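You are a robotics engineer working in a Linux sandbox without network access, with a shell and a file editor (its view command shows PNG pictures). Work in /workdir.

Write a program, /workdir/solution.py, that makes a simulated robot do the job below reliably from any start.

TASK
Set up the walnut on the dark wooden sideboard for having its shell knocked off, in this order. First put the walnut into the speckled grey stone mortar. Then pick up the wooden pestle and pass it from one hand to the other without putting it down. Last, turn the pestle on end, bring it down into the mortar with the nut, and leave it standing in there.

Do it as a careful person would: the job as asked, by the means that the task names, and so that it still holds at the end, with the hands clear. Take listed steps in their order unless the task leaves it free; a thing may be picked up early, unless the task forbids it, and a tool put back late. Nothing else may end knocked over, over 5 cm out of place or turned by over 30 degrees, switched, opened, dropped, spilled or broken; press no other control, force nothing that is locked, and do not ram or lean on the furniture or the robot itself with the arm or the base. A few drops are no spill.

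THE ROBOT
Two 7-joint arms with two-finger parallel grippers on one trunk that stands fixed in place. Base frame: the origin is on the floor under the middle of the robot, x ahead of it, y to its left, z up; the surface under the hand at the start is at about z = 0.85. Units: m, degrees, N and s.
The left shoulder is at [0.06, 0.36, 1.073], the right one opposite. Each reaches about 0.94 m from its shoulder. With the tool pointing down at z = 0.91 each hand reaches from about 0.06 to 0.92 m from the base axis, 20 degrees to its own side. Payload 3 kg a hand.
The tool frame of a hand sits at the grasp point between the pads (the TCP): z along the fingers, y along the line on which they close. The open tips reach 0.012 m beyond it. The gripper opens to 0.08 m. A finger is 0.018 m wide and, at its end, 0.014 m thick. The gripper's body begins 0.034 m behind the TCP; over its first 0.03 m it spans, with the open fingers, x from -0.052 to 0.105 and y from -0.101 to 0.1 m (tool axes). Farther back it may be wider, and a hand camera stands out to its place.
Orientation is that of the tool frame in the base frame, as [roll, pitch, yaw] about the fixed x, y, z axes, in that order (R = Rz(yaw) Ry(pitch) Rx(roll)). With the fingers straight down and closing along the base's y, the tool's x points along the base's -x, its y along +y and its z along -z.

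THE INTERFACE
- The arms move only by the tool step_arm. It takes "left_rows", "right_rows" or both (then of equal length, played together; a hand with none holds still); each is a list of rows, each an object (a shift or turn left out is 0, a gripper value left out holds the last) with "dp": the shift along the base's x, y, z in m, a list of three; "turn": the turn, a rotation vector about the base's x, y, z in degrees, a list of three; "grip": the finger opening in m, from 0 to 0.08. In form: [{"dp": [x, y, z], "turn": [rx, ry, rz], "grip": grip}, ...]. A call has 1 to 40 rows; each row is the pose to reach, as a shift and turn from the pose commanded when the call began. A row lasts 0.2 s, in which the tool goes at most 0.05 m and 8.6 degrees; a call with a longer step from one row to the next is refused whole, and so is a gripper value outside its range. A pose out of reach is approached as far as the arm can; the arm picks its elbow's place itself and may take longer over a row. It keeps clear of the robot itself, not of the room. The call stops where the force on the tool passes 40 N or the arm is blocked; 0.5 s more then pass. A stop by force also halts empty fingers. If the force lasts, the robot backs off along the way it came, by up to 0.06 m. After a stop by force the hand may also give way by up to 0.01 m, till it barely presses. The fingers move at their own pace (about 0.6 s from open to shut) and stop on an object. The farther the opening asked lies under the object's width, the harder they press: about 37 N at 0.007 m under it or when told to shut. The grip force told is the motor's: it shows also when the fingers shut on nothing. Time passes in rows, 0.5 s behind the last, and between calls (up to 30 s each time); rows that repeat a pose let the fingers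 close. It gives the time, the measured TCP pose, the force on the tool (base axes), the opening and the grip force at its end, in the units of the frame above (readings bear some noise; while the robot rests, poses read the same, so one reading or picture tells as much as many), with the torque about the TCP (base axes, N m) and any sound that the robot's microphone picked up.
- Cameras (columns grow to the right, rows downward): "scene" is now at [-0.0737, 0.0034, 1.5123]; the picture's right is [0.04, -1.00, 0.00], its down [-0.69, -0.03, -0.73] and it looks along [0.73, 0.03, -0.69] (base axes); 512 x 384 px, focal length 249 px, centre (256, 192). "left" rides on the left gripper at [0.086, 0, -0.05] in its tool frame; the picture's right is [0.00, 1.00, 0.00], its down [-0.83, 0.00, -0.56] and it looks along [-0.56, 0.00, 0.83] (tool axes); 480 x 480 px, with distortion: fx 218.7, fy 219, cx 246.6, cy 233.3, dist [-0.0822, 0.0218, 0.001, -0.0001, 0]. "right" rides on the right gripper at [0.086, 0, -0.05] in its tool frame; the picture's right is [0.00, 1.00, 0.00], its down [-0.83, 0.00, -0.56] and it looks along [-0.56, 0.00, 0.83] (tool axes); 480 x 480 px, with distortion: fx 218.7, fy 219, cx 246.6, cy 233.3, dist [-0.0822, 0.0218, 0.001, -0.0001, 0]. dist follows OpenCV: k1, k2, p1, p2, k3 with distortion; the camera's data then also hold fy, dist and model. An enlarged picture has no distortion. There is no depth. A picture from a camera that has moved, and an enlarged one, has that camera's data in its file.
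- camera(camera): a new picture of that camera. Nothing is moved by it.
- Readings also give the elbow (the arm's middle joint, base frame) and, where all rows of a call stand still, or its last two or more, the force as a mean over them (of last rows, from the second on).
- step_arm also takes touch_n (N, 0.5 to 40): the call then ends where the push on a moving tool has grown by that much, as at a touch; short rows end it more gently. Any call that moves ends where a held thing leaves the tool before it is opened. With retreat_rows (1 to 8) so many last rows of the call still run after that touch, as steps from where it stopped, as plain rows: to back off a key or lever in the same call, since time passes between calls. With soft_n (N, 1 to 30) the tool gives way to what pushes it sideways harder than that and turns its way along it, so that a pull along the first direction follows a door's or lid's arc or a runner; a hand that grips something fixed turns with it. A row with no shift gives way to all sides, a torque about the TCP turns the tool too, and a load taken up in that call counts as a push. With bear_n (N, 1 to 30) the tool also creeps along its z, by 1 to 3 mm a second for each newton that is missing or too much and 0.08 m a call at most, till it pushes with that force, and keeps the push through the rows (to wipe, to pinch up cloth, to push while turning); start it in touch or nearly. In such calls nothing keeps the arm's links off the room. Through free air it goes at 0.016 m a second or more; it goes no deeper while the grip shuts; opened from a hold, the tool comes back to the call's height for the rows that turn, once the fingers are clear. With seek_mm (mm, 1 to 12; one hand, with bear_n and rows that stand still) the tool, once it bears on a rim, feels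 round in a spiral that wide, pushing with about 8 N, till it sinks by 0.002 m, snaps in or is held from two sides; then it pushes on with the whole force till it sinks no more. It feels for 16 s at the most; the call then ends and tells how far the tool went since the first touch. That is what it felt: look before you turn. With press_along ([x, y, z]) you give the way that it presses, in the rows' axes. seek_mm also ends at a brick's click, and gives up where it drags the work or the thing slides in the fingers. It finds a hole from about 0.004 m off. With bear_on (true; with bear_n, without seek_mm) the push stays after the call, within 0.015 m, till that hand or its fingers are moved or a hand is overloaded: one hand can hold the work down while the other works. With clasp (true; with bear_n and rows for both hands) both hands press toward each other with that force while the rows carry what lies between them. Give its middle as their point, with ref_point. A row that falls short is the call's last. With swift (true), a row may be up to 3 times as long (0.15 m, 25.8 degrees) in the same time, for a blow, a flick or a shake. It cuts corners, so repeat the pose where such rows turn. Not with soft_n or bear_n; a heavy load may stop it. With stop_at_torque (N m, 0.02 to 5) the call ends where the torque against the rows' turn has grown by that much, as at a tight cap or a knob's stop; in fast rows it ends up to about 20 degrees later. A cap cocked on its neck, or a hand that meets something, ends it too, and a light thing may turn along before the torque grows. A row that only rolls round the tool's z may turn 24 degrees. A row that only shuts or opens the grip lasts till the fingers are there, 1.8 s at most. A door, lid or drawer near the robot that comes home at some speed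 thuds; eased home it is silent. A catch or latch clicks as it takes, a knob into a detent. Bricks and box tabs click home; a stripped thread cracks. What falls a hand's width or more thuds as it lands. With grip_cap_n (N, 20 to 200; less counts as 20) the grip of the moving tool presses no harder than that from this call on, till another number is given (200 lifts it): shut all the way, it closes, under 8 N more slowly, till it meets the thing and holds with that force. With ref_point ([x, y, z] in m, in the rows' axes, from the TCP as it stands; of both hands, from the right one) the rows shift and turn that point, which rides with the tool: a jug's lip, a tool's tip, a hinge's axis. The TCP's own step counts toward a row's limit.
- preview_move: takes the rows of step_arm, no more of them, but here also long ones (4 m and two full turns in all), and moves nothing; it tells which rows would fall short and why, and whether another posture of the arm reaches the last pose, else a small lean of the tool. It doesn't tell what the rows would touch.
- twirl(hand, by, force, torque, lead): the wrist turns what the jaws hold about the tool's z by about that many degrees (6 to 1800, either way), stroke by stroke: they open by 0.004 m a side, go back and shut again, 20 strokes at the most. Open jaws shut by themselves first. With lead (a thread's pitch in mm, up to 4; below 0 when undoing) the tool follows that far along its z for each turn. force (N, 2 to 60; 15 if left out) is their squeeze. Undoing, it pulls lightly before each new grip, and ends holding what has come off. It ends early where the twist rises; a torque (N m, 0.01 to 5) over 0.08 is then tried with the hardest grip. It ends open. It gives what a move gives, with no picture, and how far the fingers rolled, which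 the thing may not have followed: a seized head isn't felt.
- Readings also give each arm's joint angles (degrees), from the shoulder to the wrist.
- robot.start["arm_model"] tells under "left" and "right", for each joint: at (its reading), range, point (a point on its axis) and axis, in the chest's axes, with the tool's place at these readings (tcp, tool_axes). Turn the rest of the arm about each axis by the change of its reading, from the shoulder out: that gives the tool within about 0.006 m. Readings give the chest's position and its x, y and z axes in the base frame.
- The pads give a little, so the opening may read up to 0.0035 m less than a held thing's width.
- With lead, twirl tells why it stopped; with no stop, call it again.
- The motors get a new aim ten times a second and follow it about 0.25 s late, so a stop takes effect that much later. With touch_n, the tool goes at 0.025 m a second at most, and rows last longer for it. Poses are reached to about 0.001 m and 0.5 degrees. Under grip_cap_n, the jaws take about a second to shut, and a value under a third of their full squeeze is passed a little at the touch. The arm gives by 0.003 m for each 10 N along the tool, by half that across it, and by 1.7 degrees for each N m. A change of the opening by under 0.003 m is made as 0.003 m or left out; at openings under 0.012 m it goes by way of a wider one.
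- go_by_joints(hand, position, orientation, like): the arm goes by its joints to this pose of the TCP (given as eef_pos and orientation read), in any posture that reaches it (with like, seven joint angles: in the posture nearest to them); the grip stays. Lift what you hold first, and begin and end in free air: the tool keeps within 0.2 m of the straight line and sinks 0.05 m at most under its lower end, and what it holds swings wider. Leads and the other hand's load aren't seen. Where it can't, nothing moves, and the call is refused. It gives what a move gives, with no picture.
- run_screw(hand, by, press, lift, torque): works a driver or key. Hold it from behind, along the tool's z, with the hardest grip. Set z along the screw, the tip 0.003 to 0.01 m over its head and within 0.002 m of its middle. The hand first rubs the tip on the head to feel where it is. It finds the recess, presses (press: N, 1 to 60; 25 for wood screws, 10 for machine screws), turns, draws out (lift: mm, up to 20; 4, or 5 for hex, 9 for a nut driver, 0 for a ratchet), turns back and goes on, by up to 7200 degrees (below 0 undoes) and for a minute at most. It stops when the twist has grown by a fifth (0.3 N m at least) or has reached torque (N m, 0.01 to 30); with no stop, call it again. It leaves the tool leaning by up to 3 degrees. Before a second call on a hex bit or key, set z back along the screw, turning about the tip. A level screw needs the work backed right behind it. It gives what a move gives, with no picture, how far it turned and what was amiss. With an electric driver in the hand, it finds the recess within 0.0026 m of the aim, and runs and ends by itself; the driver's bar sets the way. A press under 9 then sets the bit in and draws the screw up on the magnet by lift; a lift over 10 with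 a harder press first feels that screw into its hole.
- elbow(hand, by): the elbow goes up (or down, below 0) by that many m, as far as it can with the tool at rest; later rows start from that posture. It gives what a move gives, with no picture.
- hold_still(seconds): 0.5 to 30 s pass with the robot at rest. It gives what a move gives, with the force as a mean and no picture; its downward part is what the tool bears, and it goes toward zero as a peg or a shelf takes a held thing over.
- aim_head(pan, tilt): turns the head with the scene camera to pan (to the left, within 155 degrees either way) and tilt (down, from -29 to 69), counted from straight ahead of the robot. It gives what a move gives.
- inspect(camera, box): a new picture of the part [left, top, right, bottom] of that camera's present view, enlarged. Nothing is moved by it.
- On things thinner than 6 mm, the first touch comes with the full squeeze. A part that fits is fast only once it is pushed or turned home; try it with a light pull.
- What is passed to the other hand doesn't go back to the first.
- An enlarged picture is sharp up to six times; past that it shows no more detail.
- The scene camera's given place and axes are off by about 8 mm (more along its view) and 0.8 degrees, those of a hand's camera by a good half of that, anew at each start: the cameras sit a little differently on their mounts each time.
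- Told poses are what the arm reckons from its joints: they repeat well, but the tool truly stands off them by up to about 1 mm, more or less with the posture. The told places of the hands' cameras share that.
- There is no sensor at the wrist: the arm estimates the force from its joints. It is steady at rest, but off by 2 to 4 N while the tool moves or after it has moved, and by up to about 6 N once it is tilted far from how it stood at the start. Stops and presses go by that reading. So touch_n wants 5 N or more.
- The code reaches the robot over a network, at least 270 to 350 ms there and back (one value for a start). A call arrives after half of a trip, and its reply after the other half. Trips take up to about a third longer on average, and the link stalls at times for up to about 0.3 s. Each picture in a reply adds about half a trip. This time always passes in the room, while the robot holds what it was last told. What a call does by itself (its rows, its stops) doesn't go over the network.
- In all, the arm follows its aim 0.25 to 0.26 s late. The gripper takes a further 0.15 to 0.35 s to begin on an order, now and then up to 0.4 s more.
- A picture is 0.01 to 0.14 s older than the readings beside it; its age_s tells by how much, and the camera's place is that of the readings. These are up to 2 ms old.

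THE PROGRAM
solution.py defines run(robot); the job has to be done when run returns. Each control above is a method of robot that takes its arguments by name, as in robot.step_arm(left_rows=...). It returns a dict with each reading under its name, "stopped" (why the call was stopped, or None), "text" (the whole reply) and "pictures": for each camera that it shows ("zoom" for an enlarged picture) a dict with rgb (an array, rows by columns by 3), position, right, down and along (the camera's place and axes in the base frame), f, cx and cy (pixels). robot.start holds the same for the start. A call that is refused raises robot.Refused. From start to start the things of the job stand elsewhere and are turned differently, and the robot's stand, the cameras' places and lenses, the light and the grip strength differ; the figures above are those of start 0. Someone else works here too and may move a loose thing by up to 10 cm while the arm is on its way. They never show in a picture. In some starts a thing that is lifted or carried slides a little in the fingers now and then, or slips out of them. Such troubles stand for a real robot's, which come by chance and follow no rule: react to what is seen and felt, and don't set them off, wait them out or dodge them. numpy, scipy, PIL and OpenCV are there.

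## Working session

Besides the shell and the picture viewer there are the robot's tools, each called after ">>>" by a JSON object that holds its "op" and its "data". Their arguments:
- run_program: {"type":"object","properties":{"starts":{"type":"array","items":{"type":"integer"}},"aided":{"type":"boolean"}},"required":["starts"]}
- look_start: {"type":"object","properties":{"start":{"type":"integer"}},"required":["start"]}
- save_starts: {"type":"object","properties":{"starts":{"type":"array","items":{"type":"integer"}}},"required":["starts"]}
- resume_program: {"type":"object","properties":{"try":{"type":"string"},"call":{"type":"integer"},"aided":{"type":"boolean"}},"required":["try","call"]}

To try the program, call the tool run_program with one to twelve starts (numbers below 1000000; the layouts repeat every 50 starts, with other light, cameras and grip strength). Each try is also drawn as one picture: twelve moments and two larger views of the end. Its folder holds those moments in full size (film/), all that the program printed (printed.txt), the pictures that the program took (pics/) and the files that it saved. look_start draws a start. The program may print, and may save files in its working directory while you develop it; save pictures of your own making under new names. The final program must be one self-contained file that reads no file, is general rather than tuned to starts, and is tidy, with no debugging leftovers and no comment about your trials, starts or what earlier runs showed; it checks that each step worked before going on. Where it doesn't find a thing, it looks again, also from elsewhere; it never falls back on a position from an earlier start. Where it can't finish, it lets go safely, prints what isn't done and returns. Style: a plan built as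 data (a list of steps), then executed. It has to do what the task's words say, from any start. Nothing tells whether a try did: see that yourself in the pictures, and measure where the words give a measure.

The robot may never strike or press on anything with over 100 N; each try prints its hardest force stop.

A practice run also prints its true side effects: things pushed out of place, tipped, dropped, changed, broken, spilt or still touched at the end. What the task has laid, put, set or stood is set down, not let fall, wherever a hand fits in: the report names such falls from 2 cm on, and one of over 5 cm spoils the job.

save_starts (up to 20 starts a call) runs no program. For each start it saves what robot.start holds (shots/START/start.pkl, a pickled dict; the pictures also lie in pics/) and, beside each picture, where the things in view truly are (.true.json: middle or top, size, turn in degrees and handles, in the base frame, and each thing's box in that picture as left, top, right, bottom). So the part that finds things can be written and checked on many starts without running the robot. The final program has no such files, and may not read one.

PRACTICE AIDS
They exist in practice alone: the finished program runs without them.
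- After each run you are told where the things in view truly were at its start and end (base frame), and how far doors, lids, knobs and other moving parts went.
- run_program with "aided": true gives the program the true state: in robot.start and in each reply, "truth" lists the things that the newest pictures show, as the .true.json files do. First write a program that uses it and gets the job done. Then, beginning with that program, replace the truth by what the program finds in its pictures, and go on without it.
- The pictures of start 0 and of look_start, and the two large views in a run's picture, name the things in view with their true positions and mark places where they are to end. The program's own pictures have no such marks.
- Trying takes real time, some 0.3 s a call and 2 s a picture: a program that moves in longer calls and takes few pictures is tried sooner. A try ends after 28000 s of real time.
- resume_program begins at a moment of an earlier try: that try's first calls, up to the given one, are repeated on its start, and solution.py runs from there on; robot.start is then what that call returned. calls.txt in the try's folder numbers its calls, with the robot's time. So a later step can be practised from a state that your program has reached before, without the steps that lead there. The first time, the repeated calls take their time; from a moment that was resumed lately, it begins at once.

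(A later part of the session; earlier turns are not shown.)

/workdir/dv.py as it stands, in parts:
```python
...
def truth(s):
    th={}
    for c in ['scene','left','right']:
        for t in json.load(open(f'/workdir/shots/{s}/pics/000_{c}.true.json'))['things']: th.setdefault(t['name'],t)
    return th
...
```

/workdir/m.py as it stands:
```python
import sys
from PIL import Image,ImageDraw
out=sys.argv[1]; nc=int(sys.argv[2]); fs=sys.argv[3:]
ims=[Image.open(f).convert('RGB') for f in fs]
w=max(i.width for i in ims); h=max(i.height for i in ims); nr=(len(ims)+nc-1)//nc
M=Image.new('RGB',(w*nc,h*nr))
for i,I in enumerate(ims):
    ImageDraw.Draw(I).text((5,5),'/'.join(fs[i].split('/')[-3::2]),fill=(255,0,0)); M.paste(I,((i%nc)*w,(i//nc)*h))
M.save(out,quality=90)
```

View /workdir/runs/007_start15/film.png

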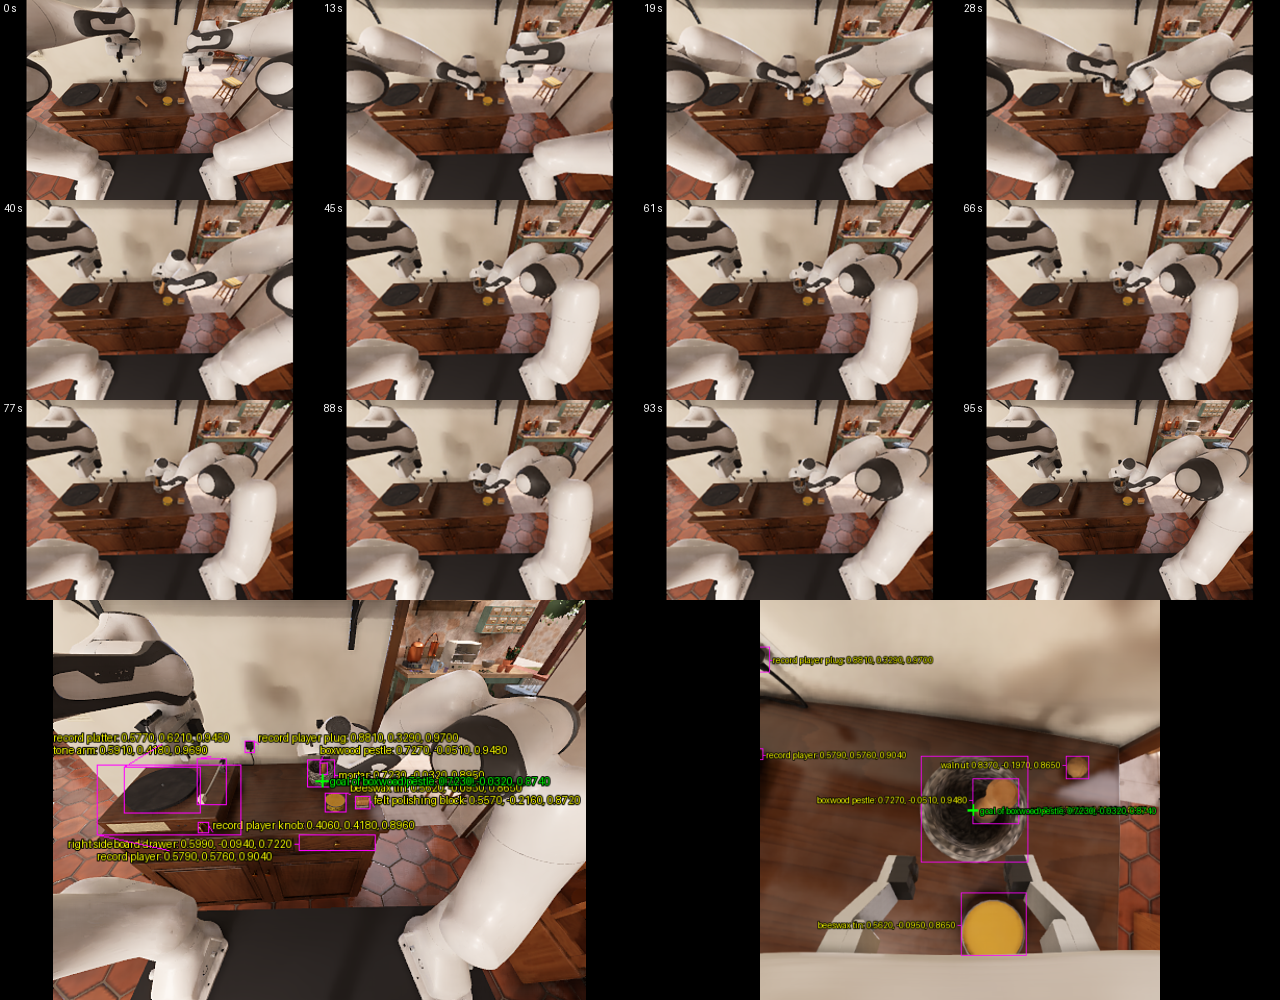

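```bash
cd /workdir && ls runs/007_start15/pics runs/005_start13/pics; cut -c1-260 runs/007_start15/printed.txt | head -90; python3 m.py v/a.jpg 3 $(ls runs/007_start15/pics/*.png | grep -v zoom | grep -v 000_)
```

```text
runs/005_start13/pics:
000_left.json
000_left.png
000_right.json
000_right.png
000_scene.json
000_scene.png
003_zoom.json
003_zoom.png
005_zoom.json
005_zoom.png
008_zoom.json
008_zoom.png
013_right.json
013_right.png
014_zoom.json
014_zoom.png
017_right.json
017_right.png
018_zoom.json
018_zoom.png
020_right.json
020_right.png
021_zoom.json
021_zoom.png
024_right.json
024_right.png
025_zoom.json
025_zoom.png

runs/007_start15/pics:
000_left.json
000_left.png
000_right.json
000_right.png
000_scene.json
000_scene.png
009_left.json
009_left.png
013_right.json
013_right.png
015_right.json
015_right.png
016_scene.json
016_scene.png
017_zoom.json
017_zoom.png
023_right.json
023_right.png
033_right.json
033_right.png
035_right.json
035_right.png
059_right.json
059_right.png
065_right.json
065_right.png
066_scene.json
066_scene.png
067_zoom.json
067_zoom.png
   truth mortar [0.723, -0.033, 0.895] -60.0 0 [0.85, 0.94]
   truth boxwood pestle [0.558, 0.133, 0.866] 44.0 2 [0.845, 0.887]
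   truth walnut [0.837, -0.197, 0.865] 180.0 0 [0.85, 0.881]
move left [0.576 0.15  1.016] err [ 0.0002 -0.0001  0.0003] 0.24 None F [-1.2, 0.9, 0.7] open 0.0601 q [14.6, 5.0, 7.7, 120.7, -1.1, 54.4, -113.2] t 4.5 []
move left [0.576 0.15  0.869] err [ 0.0001 -0.0003 -0.0006] 0.33 None F [0.1, 0.2, -1.6] open 0.0601 q [14.6, 19.5, 7.3, 126.0, -3.9, 34.5, -111.1] t 6.1 []
grip left 0.0 0.0315 26.2 None [0.2, 0.3, -1.6]
   truth boxwood pestle [0.557, 0.133, 0.866] 44.0 2 [0.845, 0.887]
move left [0.576 0.15  1.016] err [-0.0008  0.0006  0.0002] 0.33 None F [-0.4, 0.0, -3.4] open 0.0315 q [13.2, 4.9, 9.1, 120.9, -1.2, 54.5, -113.0] t 9.6 []
   truth boxwood pestle [0.557, 0.134, 1.014] 44.0 3 [0.992, 1.035]
move right [ 0.5  -0.25  1.12] err [ 0.     -0.0005  0.0002] 0.17 None F [0.4, -0.2, 0.4] open 0.0801 q [7.9, -18.5, 5.5, 131.0, 1.8, 67.3, 12.5] t 11.0 []
move left [0.5  0.04 1.  ] err [-0.0003  0.0002  0.0005] 0.67 None F [0.3, 0.1, -2.9] open 0.0315 q [21.9, 3.9, 14.3, 124.9, -1.0, 50.9, -53.8] t 13.3 []
   truth boxwood pestle [0.5, 0.015, 0.998] 89.0 2 [0.977, 1.019]
move right [ 0.5   -0.129  1.088] err [0.0001 0.0002 0.0001] 0.14 None F [0.8, 0.1, -1.6] open 0.0499 q [39.0, -14.8, -21.4, 138.4, 50.1, 51.8, -103.5] t 17.4 []
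move right [ 0.5   -0.079  1.038] err [-0.0006  0.0003 -0.    ] 0.0 None F [1.2, 0.0, -0.5] open 0.0499 q [43.0, -7.0, -18.9, 138.0, 59.9, 45.4, -109.0] t 19.4 []
move right [ 0.5   -0.039  0.998] err [-0.0001 -0.0005 -0.0004] 0.0 None F [-0.6, 0.2, 0.3] open 0.0499 q [45.4, 0.5, -16.4, 135.6, 68.7, 41.7, -114.1] t 22.2 []

right_gripper_force: 0.0
right_joint angles: [45.4, 0.5, -16.4, 135.6, 68.7, 41.7, -114.1]
right_elbow: [0.134, -0.3181, 1.388]
right joints allow a turn about the tool's z of: [230.0, -90.0]
chest position: [0.0002, 0.0, 1.0733]
chest axes: [[1.0, 0.0, -0.0001], [0.0, 1.0, 0.0], [0.0001, 0.0, 1.0]]
head pan, tilt: [-1.3, 44.1]
grip right 0.0 0.0247 25.5 None [-0.6, 0.3, 0.3]
   truth boxwood pestle [0.5, 0.015, 0.998] 89.0 2 [0.977, 1.019]
grip left 0.06 0.0603 0.0 None [0.3, -0.3, -2.0]
   truth boxwood pestle [0.5, 0.015, 0.998] 90.0 2 [0.976, 1.019]
move left [0.5  0.06 1.06] err [0.0005 0.0002 0.0001] 0.1 None F [-0.1, -1.1, -1.7] open 0.0603 q [20.7, -2.0, 13.4, 122.6, 0.6, 59.1, -56.3] t 28.4 []
   truth boxwood pestle [0.501, 0.015, 0.998] 89.0 2 [0.976, 1.019]
move left [0.45 0.35 1.2 ] err [-0.0007 -0.0002  0.0002] 0.14 None F [0.1, -0.5, -1.3] open 0.0603 q [11.3, -31.3, -7.7, 130.1, -3.8, 80.8, -84.9] t 31.0 []
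   truth boxwood pestle [0.501, 0.015, 0.998] 89.0 2 [0.977, 1.019]
move right [ 0.5  -0.06  1.08] err [-0.0004 -0.0001  0.001 ] 0.14 None F [-1.2, -0.1, -4.4] open 0.0247 q [42.6, -9.7, -16.5, 135.2, 55.3, 46.6, -101.2] t 32.8 []
move right [ 0.513 -0.06   1.084] err [ 0.0002  0.0002 -0.001 ] 0.13 None F [-0.1, 0.0, -1.4] open 0.0247 q [42.2, -8.2, -14.4, 132.0, 40.6, 44.4, -106.9] t 34.2 []
   truth boxwood pestle [0.503, -0.008, 1.072] 102.0 16 [1.037, 1.106]
   in hand [-0.0382 -0.0005  0.0383]
move right [ 0.526 -0.06   1.087] err [ 0.     -0.0001  0.0009] 0.38 None F [-2.4, 0.2, -0.9] open 0.0247 q [41.8, -7.3, -12.4, 130.1, 26.1, 41.6, -112.7] t 35.6 []
   truth boxwood pestle [0.509, -0.015, 1.065] 112.0 32 [1.013, 1.116]
   in hand [-0.0377 -0.0006  0.0382]
move right [ 0.54 -0.06  1.09] err [-0.0005 -0.0001 -0.0005] 0.25 None F [-1.7, 0.3, -0.7] open 0.0247 q [41.1, -6.9, -10.0, 130.6, 10.4, 35.5, -117.5] t 37.1 []
   truth boxwood pestle [0.52, -0.024, 1.054] 121.0 48 [0.988, 1.121]
   in hand [-0.0379 -0.0011  0.0392]
move right [ 0.553 -0.06   1.094] err [ 0.0002  0.0006 -0.0002] 0.26 None F [-1.7, -0.2, -0.1] open 0.0247 q [39.7, -6.4, -8.1, 131.6, -6.0, 29.1, -121.5] t 38.5 []
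   truth boxwood pestle [0.536, -0.036, 1.048] 129.0 63 [0.973, 1.124]
   in hand [-0.0376 -0.0003  0.0388]
move right [ 0.567 -0.06   1.097] err [-0.0006 -0.0002 -0.    ] 0.45 None F [-2.5, 0.0, -0.5] open 0.0247 q [36.5, -5.9, -6.4, 133.6, -26.8, 20.1, -121.7] t 40.0 []
   truth boxwood pestle [0.556, -0.048, 1.045] 135.0 77 [0.967, 1.124]
   in hand [-0.0378 -0.0008  0.0387]
move right [ 0.58 -0.06  1.1 ] err [ 0.     -0.0008  0.0003] 0.41 None F [-1.2, 0.9, -0.4] open 0.0247 q [32.0, -4.2, -5.1, 132.6, -53.8, 13.2, -116.4] t 41.4 []
   truth boxwood pestle [0.58, -0.06, 1.047] 175.0 88 [0.972, 1.121]
   in hand [-0.0373 -0.0007  0.0381]
off [ 0.      0.0008 -0.0533]
move right [ 0.723 -0.035  1.09 ] err [ 0.0003  0.0006 -0.0009] 0.43 None F [-1.8, 0.2, -0.1] open 0.0247 q [29.9, 18.5, -6.1, 107.0, -36.7, 12.5, -134.0] t 43.7 []
   truth boxwood pestle [0.724, -0.033, 1.036] 173.0 89 [0.961, 1.11]
move right [ 0.723 -0.035  1.02 ] err [-0.0003  0.0002  0.0002] 0.14 None F [-2.5, 0.4, -0.3] open 0.0247 q [33.9, 24.7, -12.2, 107.7, -44.8, 5.7, -124.0] t 45.4 []
   truth boxwood pestle [0.724, -0.034, 0.967] 173.0 88 [0.892, 1.041]
move right [ 0.723 -0.035  0.98 ] err [ 0.0003 -0.0001  0.022 ] 0.18 stopped in row 13 (right hand): the force on the tool changed by as much as was asked; the commanded pose now lies on the row's line, as far along as the tool got F [-1.6, 0.2, 2.0] open 0.02
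   truth boxwood pestle [0.724, -0.034, 0.948] 173.0 88 [0.874, 1.023]
move right [ 0.723 -0.035  1.005] err [ 0.0005 -0.0003 -0.0001] 0.22 None F [-1.2, 0.2, -1.2] open 0.0247 q [35.2, 26.4, -14.1, 107.5, -46.7, 4.2, -121.4] t 49.7 []
move right [0.723 0.005 1.005] err [ 0.0003 -0.0072 -0.0003] 1.0 stopped in row 20 (right hand): the force on the tool changed by as much as was asked; the commanded pose now lies on the row's line, as far along as the tool got F [-0.1, -1.8, 2.0] open 0.0237 
   truth boxwood pestle [0.723, -0.006, 0.953] -118.0 87 [0.877, 1.029]
   truth mortar [0.723, -0.032, 0.895] -60.0 0 [0.85, 0.94]
move right [ 0.723 -0.035  1.005] err [-0.0011  0.001   0.0005] 1.0 None F [-1.1, 1.5, 0.2] open 0.0203 q [34.4, 26.3, -13.3, 107.7, -47.2, 3.3, -120.7] t 55.8 []
move right [ 0.723 -0.075  1.005] err [-0.0001  0.0176  0.0012] 1.14 stopped in row 15 (right hand): the force on the tool changed by as much as was asked; the commanded pose now lies on the row's line, as far along as the tool got F [-0.2, 4.3, 0.5] open 0.02
   truth boxwood pestle [0.723, -0.055, 0.955] 144.0 88 [0.88, 1.03]
   truth mortar [0.723, -0.032, 0.895] -60.0 0 [0.85, 0.94]
move right [ 0.723 -0.035  1.014] err [ 0.0003 -0.0002 -0.0012] 0.86 None F [-0.5, 1.3, -1.0] open 0.0205 q [34.2, 25.5, -12.8, 107.3, -48.1, 5.6, -121.3] t 60.7 []
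move right [0.723 0.005 1.014] err [-0.0001 -0.0104  0.0001] 0.41 stopped in row 18 (right hand): the force on the tool changed by as much as was asked; the commanded pose now lies on the row's line, as far along as the tool got F [-2.7, 0.5, 1.4] open 0.0203 
   truth boxwood pestle [0.723, -0.005, 0.963] -146.0 87 [0.888, 1.038]
   truth mortar [0.723, -0.032, 0.895] -60.0 0 [0.85, 0.94]
move right [ 0.723 -0.035  1.014] err [ 0.0002  0.0008 -0.0005] 0.25 None F [-0.5, 1.4, -0.5] open 0.0203 q [32.6, 25.4, -11.0, 107.3, -47.2, 5.5, -121.9] t 66.3 []
move right [ 0.723 -0.075  1.014] err [0.     0.0142 0.001 ] 0.86 stopped in row 16 (right hand): the force on the tool changed by as much as was asked; the commanded pose now lies on the row's line, as far along as the tool got F [-1.8, 3.0, 1.3] open 0.0205 
   truth boxwood pestle [0.723, -0.059, 0.964] 154.0 88 [0.889, 1.039]
   truth mortar [0.723, -0.032, 0.895] -60.0 0 [0.85, 0.94]
move right [ 0.723 -0.035  1.032] err [-0.0009 -0.0003 -0.0012] 0.85 None F [-1.3, -0.3, 0.4] open 0.0205 q [31.4, 23.4, -9.2, 107.4, -46.9, 7.9, -123.5] t 71.5 []
move right [0.723 0.005 1.032] err [ 0.002  -0.0045  0.0009] 0.87 stopped in row 21 (right hand): the force on the tool changed by as much as was asked; the commanded pose now lies on the row's line, as far along as the tool got F [-0.8, 0.3, 0.4] open 0.0205 
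   truth boxwood pestle [0.725, 0.0, 0.982] -142.0 87 [0.906, 1.057]
   truth mortar [0.723, -0.032, 0.895] -60.0 0 [0.85, 0.94]
move right [ 0.723 -0.035  1.032] err [-0.0006  0.0008 -0.0005] 0.82 None F [-1.3, 1.4, 0.9] open 0.0203 q [29.2, 23.4, -6.9, 107.7, -45.5, 6.8, -124.8] t 78.0 []
move right [ 0.723 -0.075  1.032] err [-0.0012  0.0128  0.    ] 0.3 stopped in row 17 (right hand): the force on the tool changed by as much as was asked; the commanded pose now lies on the row's line, as far along as the tool got F [0.3, 0.9, -0.3] open 0.020
   truth boxwood pestle [0.721, -0.061, 0.981] 177.0 87 [0.906, 1.056]
   truth mortar [0.723, -0.032, 0.895] -60.0 0 [0.85, 0.94]
move right [ 0.723 -0.02   1.012] err [ 0.001  -0.0002 -0.0004] 0.37 None F [-1.0, 0.2, 1.1] open 0.0203 q [33.0, 26.6, -10.4, 105.3, -49.9, 6.4, -118.5] t 83.3 []
move right [ 0.723 -0.02   0.98 ] err [0.0004 0.0005 0.0197] 0.18 stopped in row 9 (right hand): the force on the tool changed by as much as was asked; the commanded pose now lies on the row's line, as far along as the tool got F [-1.3, 0.4, 1.3] open 0.0203 q
   truth boxwood pestle [0.723, -0.019, 0.949] -173.0 87 [0.874, 1.024]
grip right 0.05 0.0504 0.0 None [-1.2, 0.3, 1.2]
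   truth boxwood pestle [0.728, -0.034, 0.948] -75.0 90 [0.874, 1.023]
move right [ 0.668 -0.031  1.056] err [ 0.0004 -0.0003 -0.0001] 0.08 None F [0.1, 0.3, 0.6] open 0.0504 q [35.6, 14.2, -11.0, 116.3, -53.1, 9.1, -116.4] t 89.2 []
   truth boxwood pestle [0.724, -0.048, 0.949] -46.0 92 [0.873, 1.024]
   truth boxwood pestle [0.727, -0.051, 0.948] 155.0 90 [0.874, 1.022]
```

View /workdir/v/a.jpg

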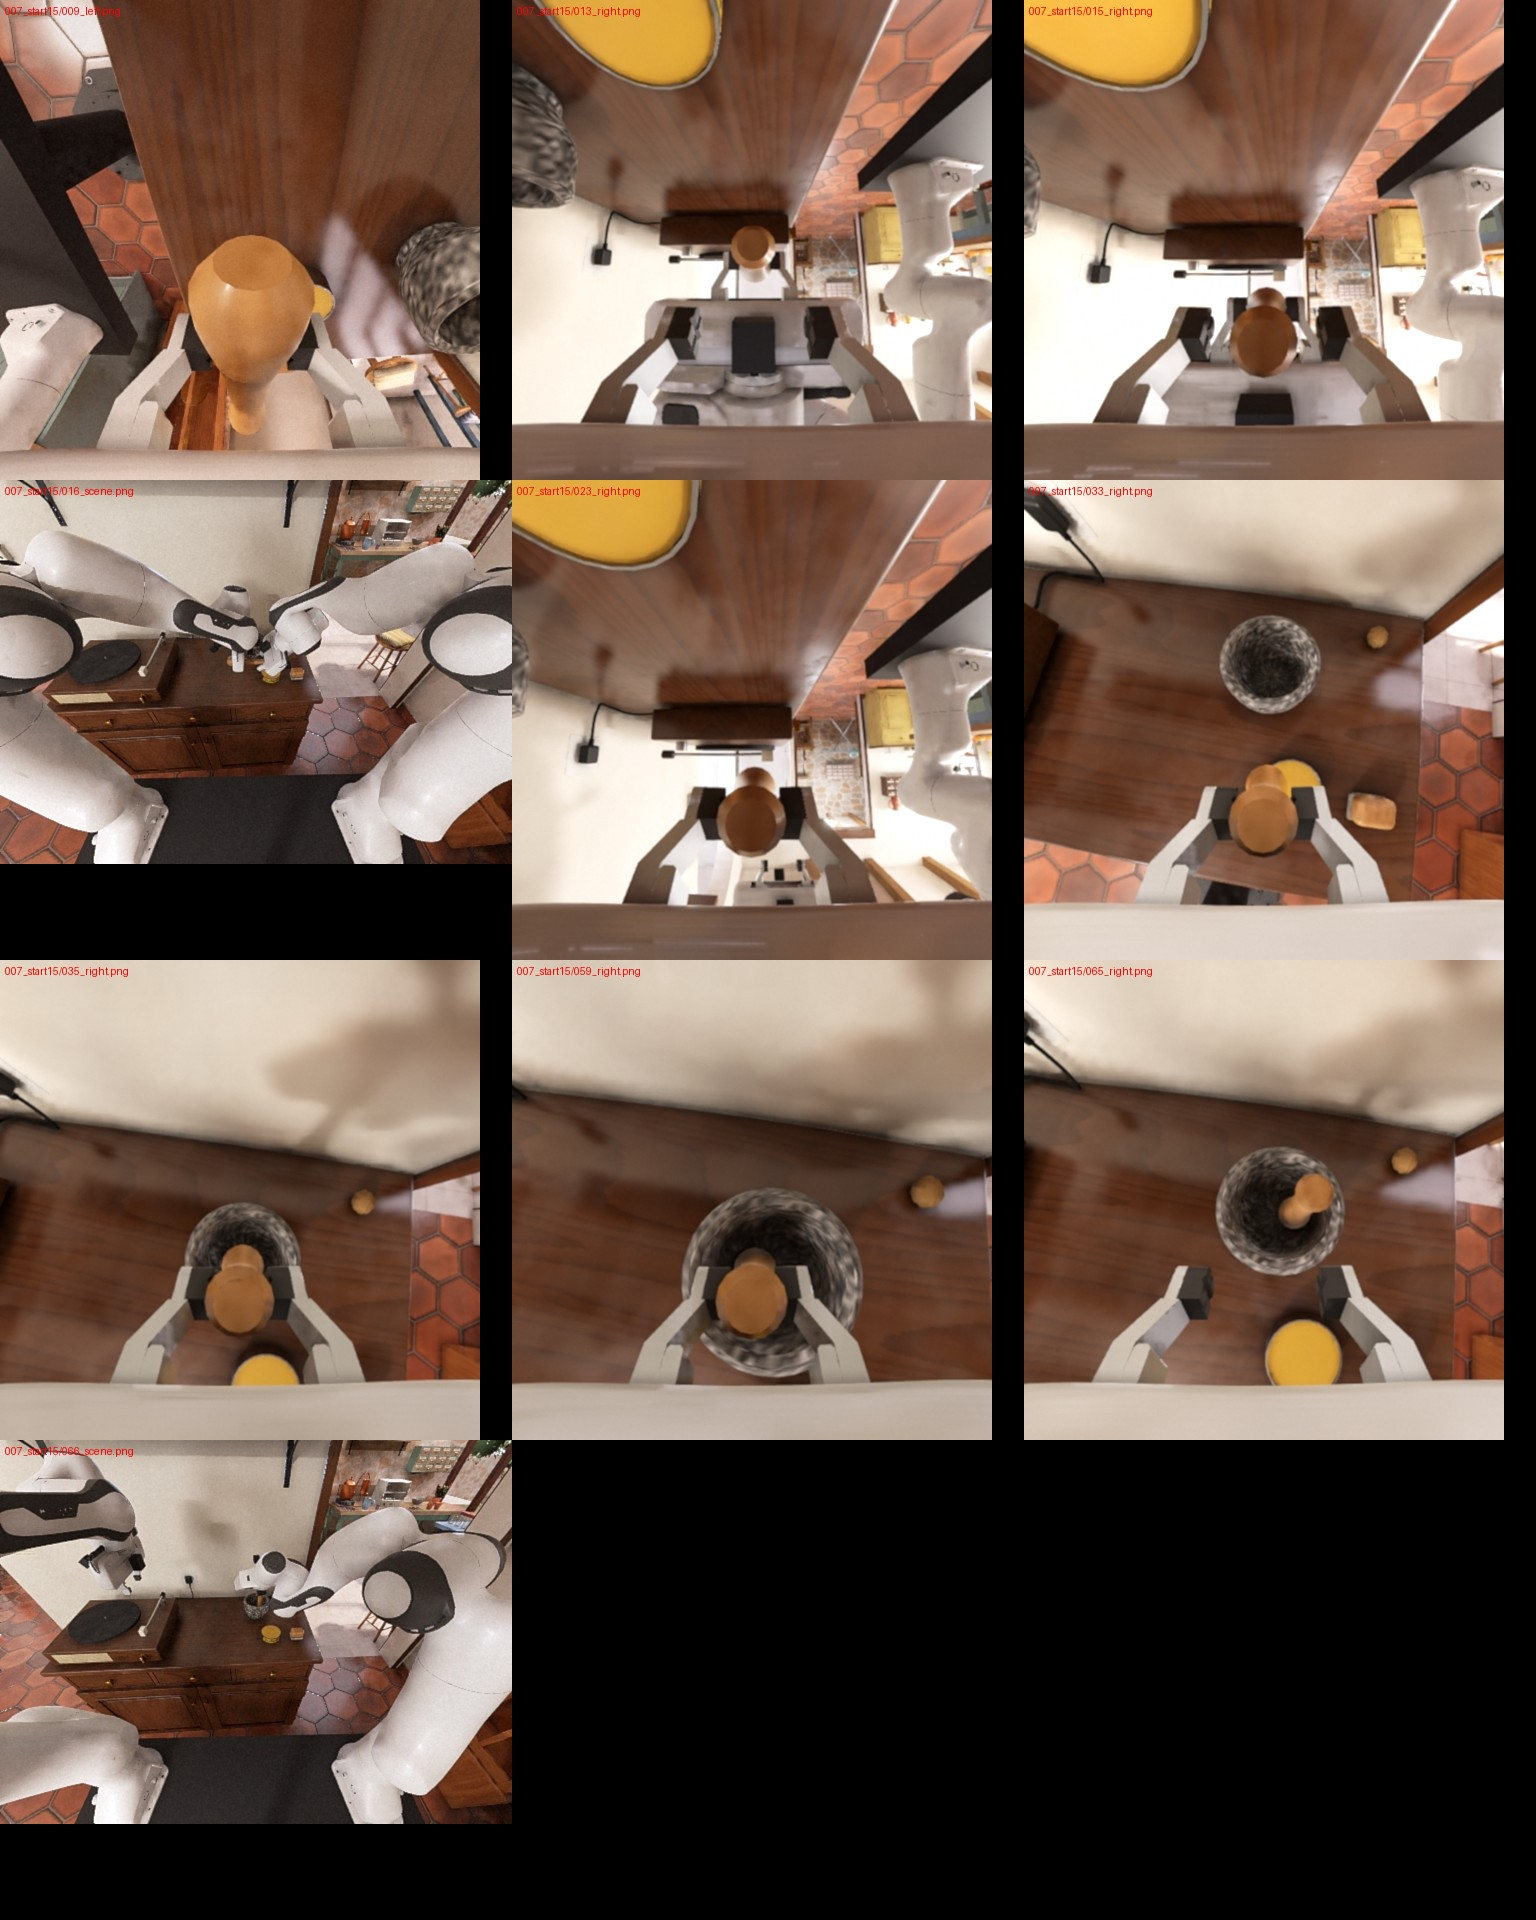

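```bash
cd /workdir && python3 - <<'E'
import dv,numpy as np
th=dv.truth(0)
for n,t in th.items(): print(n,{k:v for k,v in t.items() if k not in('name','box')})
E
cut -c1-220 runs/005_start13/printed.txt | tail -32
```

```text
walnut {'centre': [0.741, -0.219, 0.865], 'size': [0.035, 0.035, 0.031], 'yaw': 8.0, 'tilt': 0, 'foot_top_z': [0.85, 0.881]}
mortar {'centre': [0.718, -0.035, 0.895], 'size': [0.13, 0.127, 0.09], 'yaw': -5.0, 'tilt': 0, 'foot_top_z': [0.85, 0.94]}
boxwood pestle {'centre': [0.463, 0.218, 0.866], 'size': [0.148, 0.036, 0.036], 'yaw': 52.0, 'tilt': 2, 'foot_top_z': [0.845, 0.887]}
felt polishing block {'centre': [0.458, -0.127, 0.872], 'size': [0.056, 0.04, 0.045], 'yaw': -86.0, 'tilt': 0, 'foot_top_z': [0.85, 0.895]}
tone arm {'centre': [0.557, 0.464, 0.969], 'handles': [[0.442, 0.459, 0.974]], 'moves': 'turns', 'axis': [0.0, 0.0, -1.0], 'pivot': [0.662, 0.468, 0.96], 'now': 0.0, 'shut_open': [0.0, 48.0]}
beeswax tin {'centre': [0.461, -0.006, 0.865], 'size': [0.09, 0.09, 0.03], 'yaw': -86.0, 'tilt': 0, 'foot_top_z': [0.85, 0.88]}
record player plug {'centre': [0.849, 0.379, 0.97], 'size': [0.036, 0.04, 0.043], 'yaw': -86.0, 'tilt': 90, 'foot_top_z': [0.95, 0.99]}
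record player knob {'centre': [0.372, 0.46, 0.896], 'handles': [[0.365, 0.46, 0.896]], 'moves': 'turns', 'axis': [1.0, 0.06, 0.0], 'pivot': [0.382, 0.461, 0.896], 'now': 0.0, 'shut_open': [0.0, 90.0]}
move right [ 0.5  -0.12  1.15] err [-0.0008  0.     -0.0001] 0.1 None F [0.5, -0.1, 0.0] open 0.0801 q [16.5, -11.0, 11.3, 119.0, 2.2, 71.7, 26.9] t 1.6 []
grip right 0.08 0.0801 0.0 None [0.2, -0.9, -0.3]
grip right 0.03 0.0304 0.1 None [0.1, -0.8, -0.3]
grip right 0.0 0.0 22.1 None [0.1, -0.7, -0.2]
grip right 0.08 0.0801 0.0 None [0.1, -0.7, -0.3]
move right [ 0.5  -0.16  1.25] err [0.0005 0.0003 0.0006] 0.42 None F [-1.9, -1.1, -0.4] open 0.0801 q [43.1, -25.6, -30.7, 128.4, 49.6, 66.5, -95.0] t 12.6 []
move left [0.5  0.12 1.12] err [-0.0001  0.0001 -0.0003] 0.14 None F [1.6, 0.3, 0.9] open 0.04 q [15.0, -10.2, 12.8, 122.5, 2.3, 67.4, 26.8] t 14.7 []
move left [0.5  0.06 1.12] err [-0.0004  0.0003  0.0004] 0.17 None F [-1.4, -0.6, -1.0] open 0.04 q [22.1, -4.7, 11.8, 116.5, 1.2, 68.0, -56.7] t 19.1 []
move left [0.5  0.06 1.2 ] err [ 0.0007 -0.0002  0.0008] 0.24 None F [-1.1, 0.2, -0.7] open 0.04 q [22.0, -5.5, 11.8, 105.6, 0.9, 79.8, -56.3] t 21.3 []
move left [0.5  0.12 1.17] err [-0.0007  0.0004 -0.0004] 0.14 None F [0.2, 0.5, -0.8] open 0.04 q [14.2, -11.3, 13.2, 116.3, 2.7, 74.8, 26.5] t 25.5 []
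```

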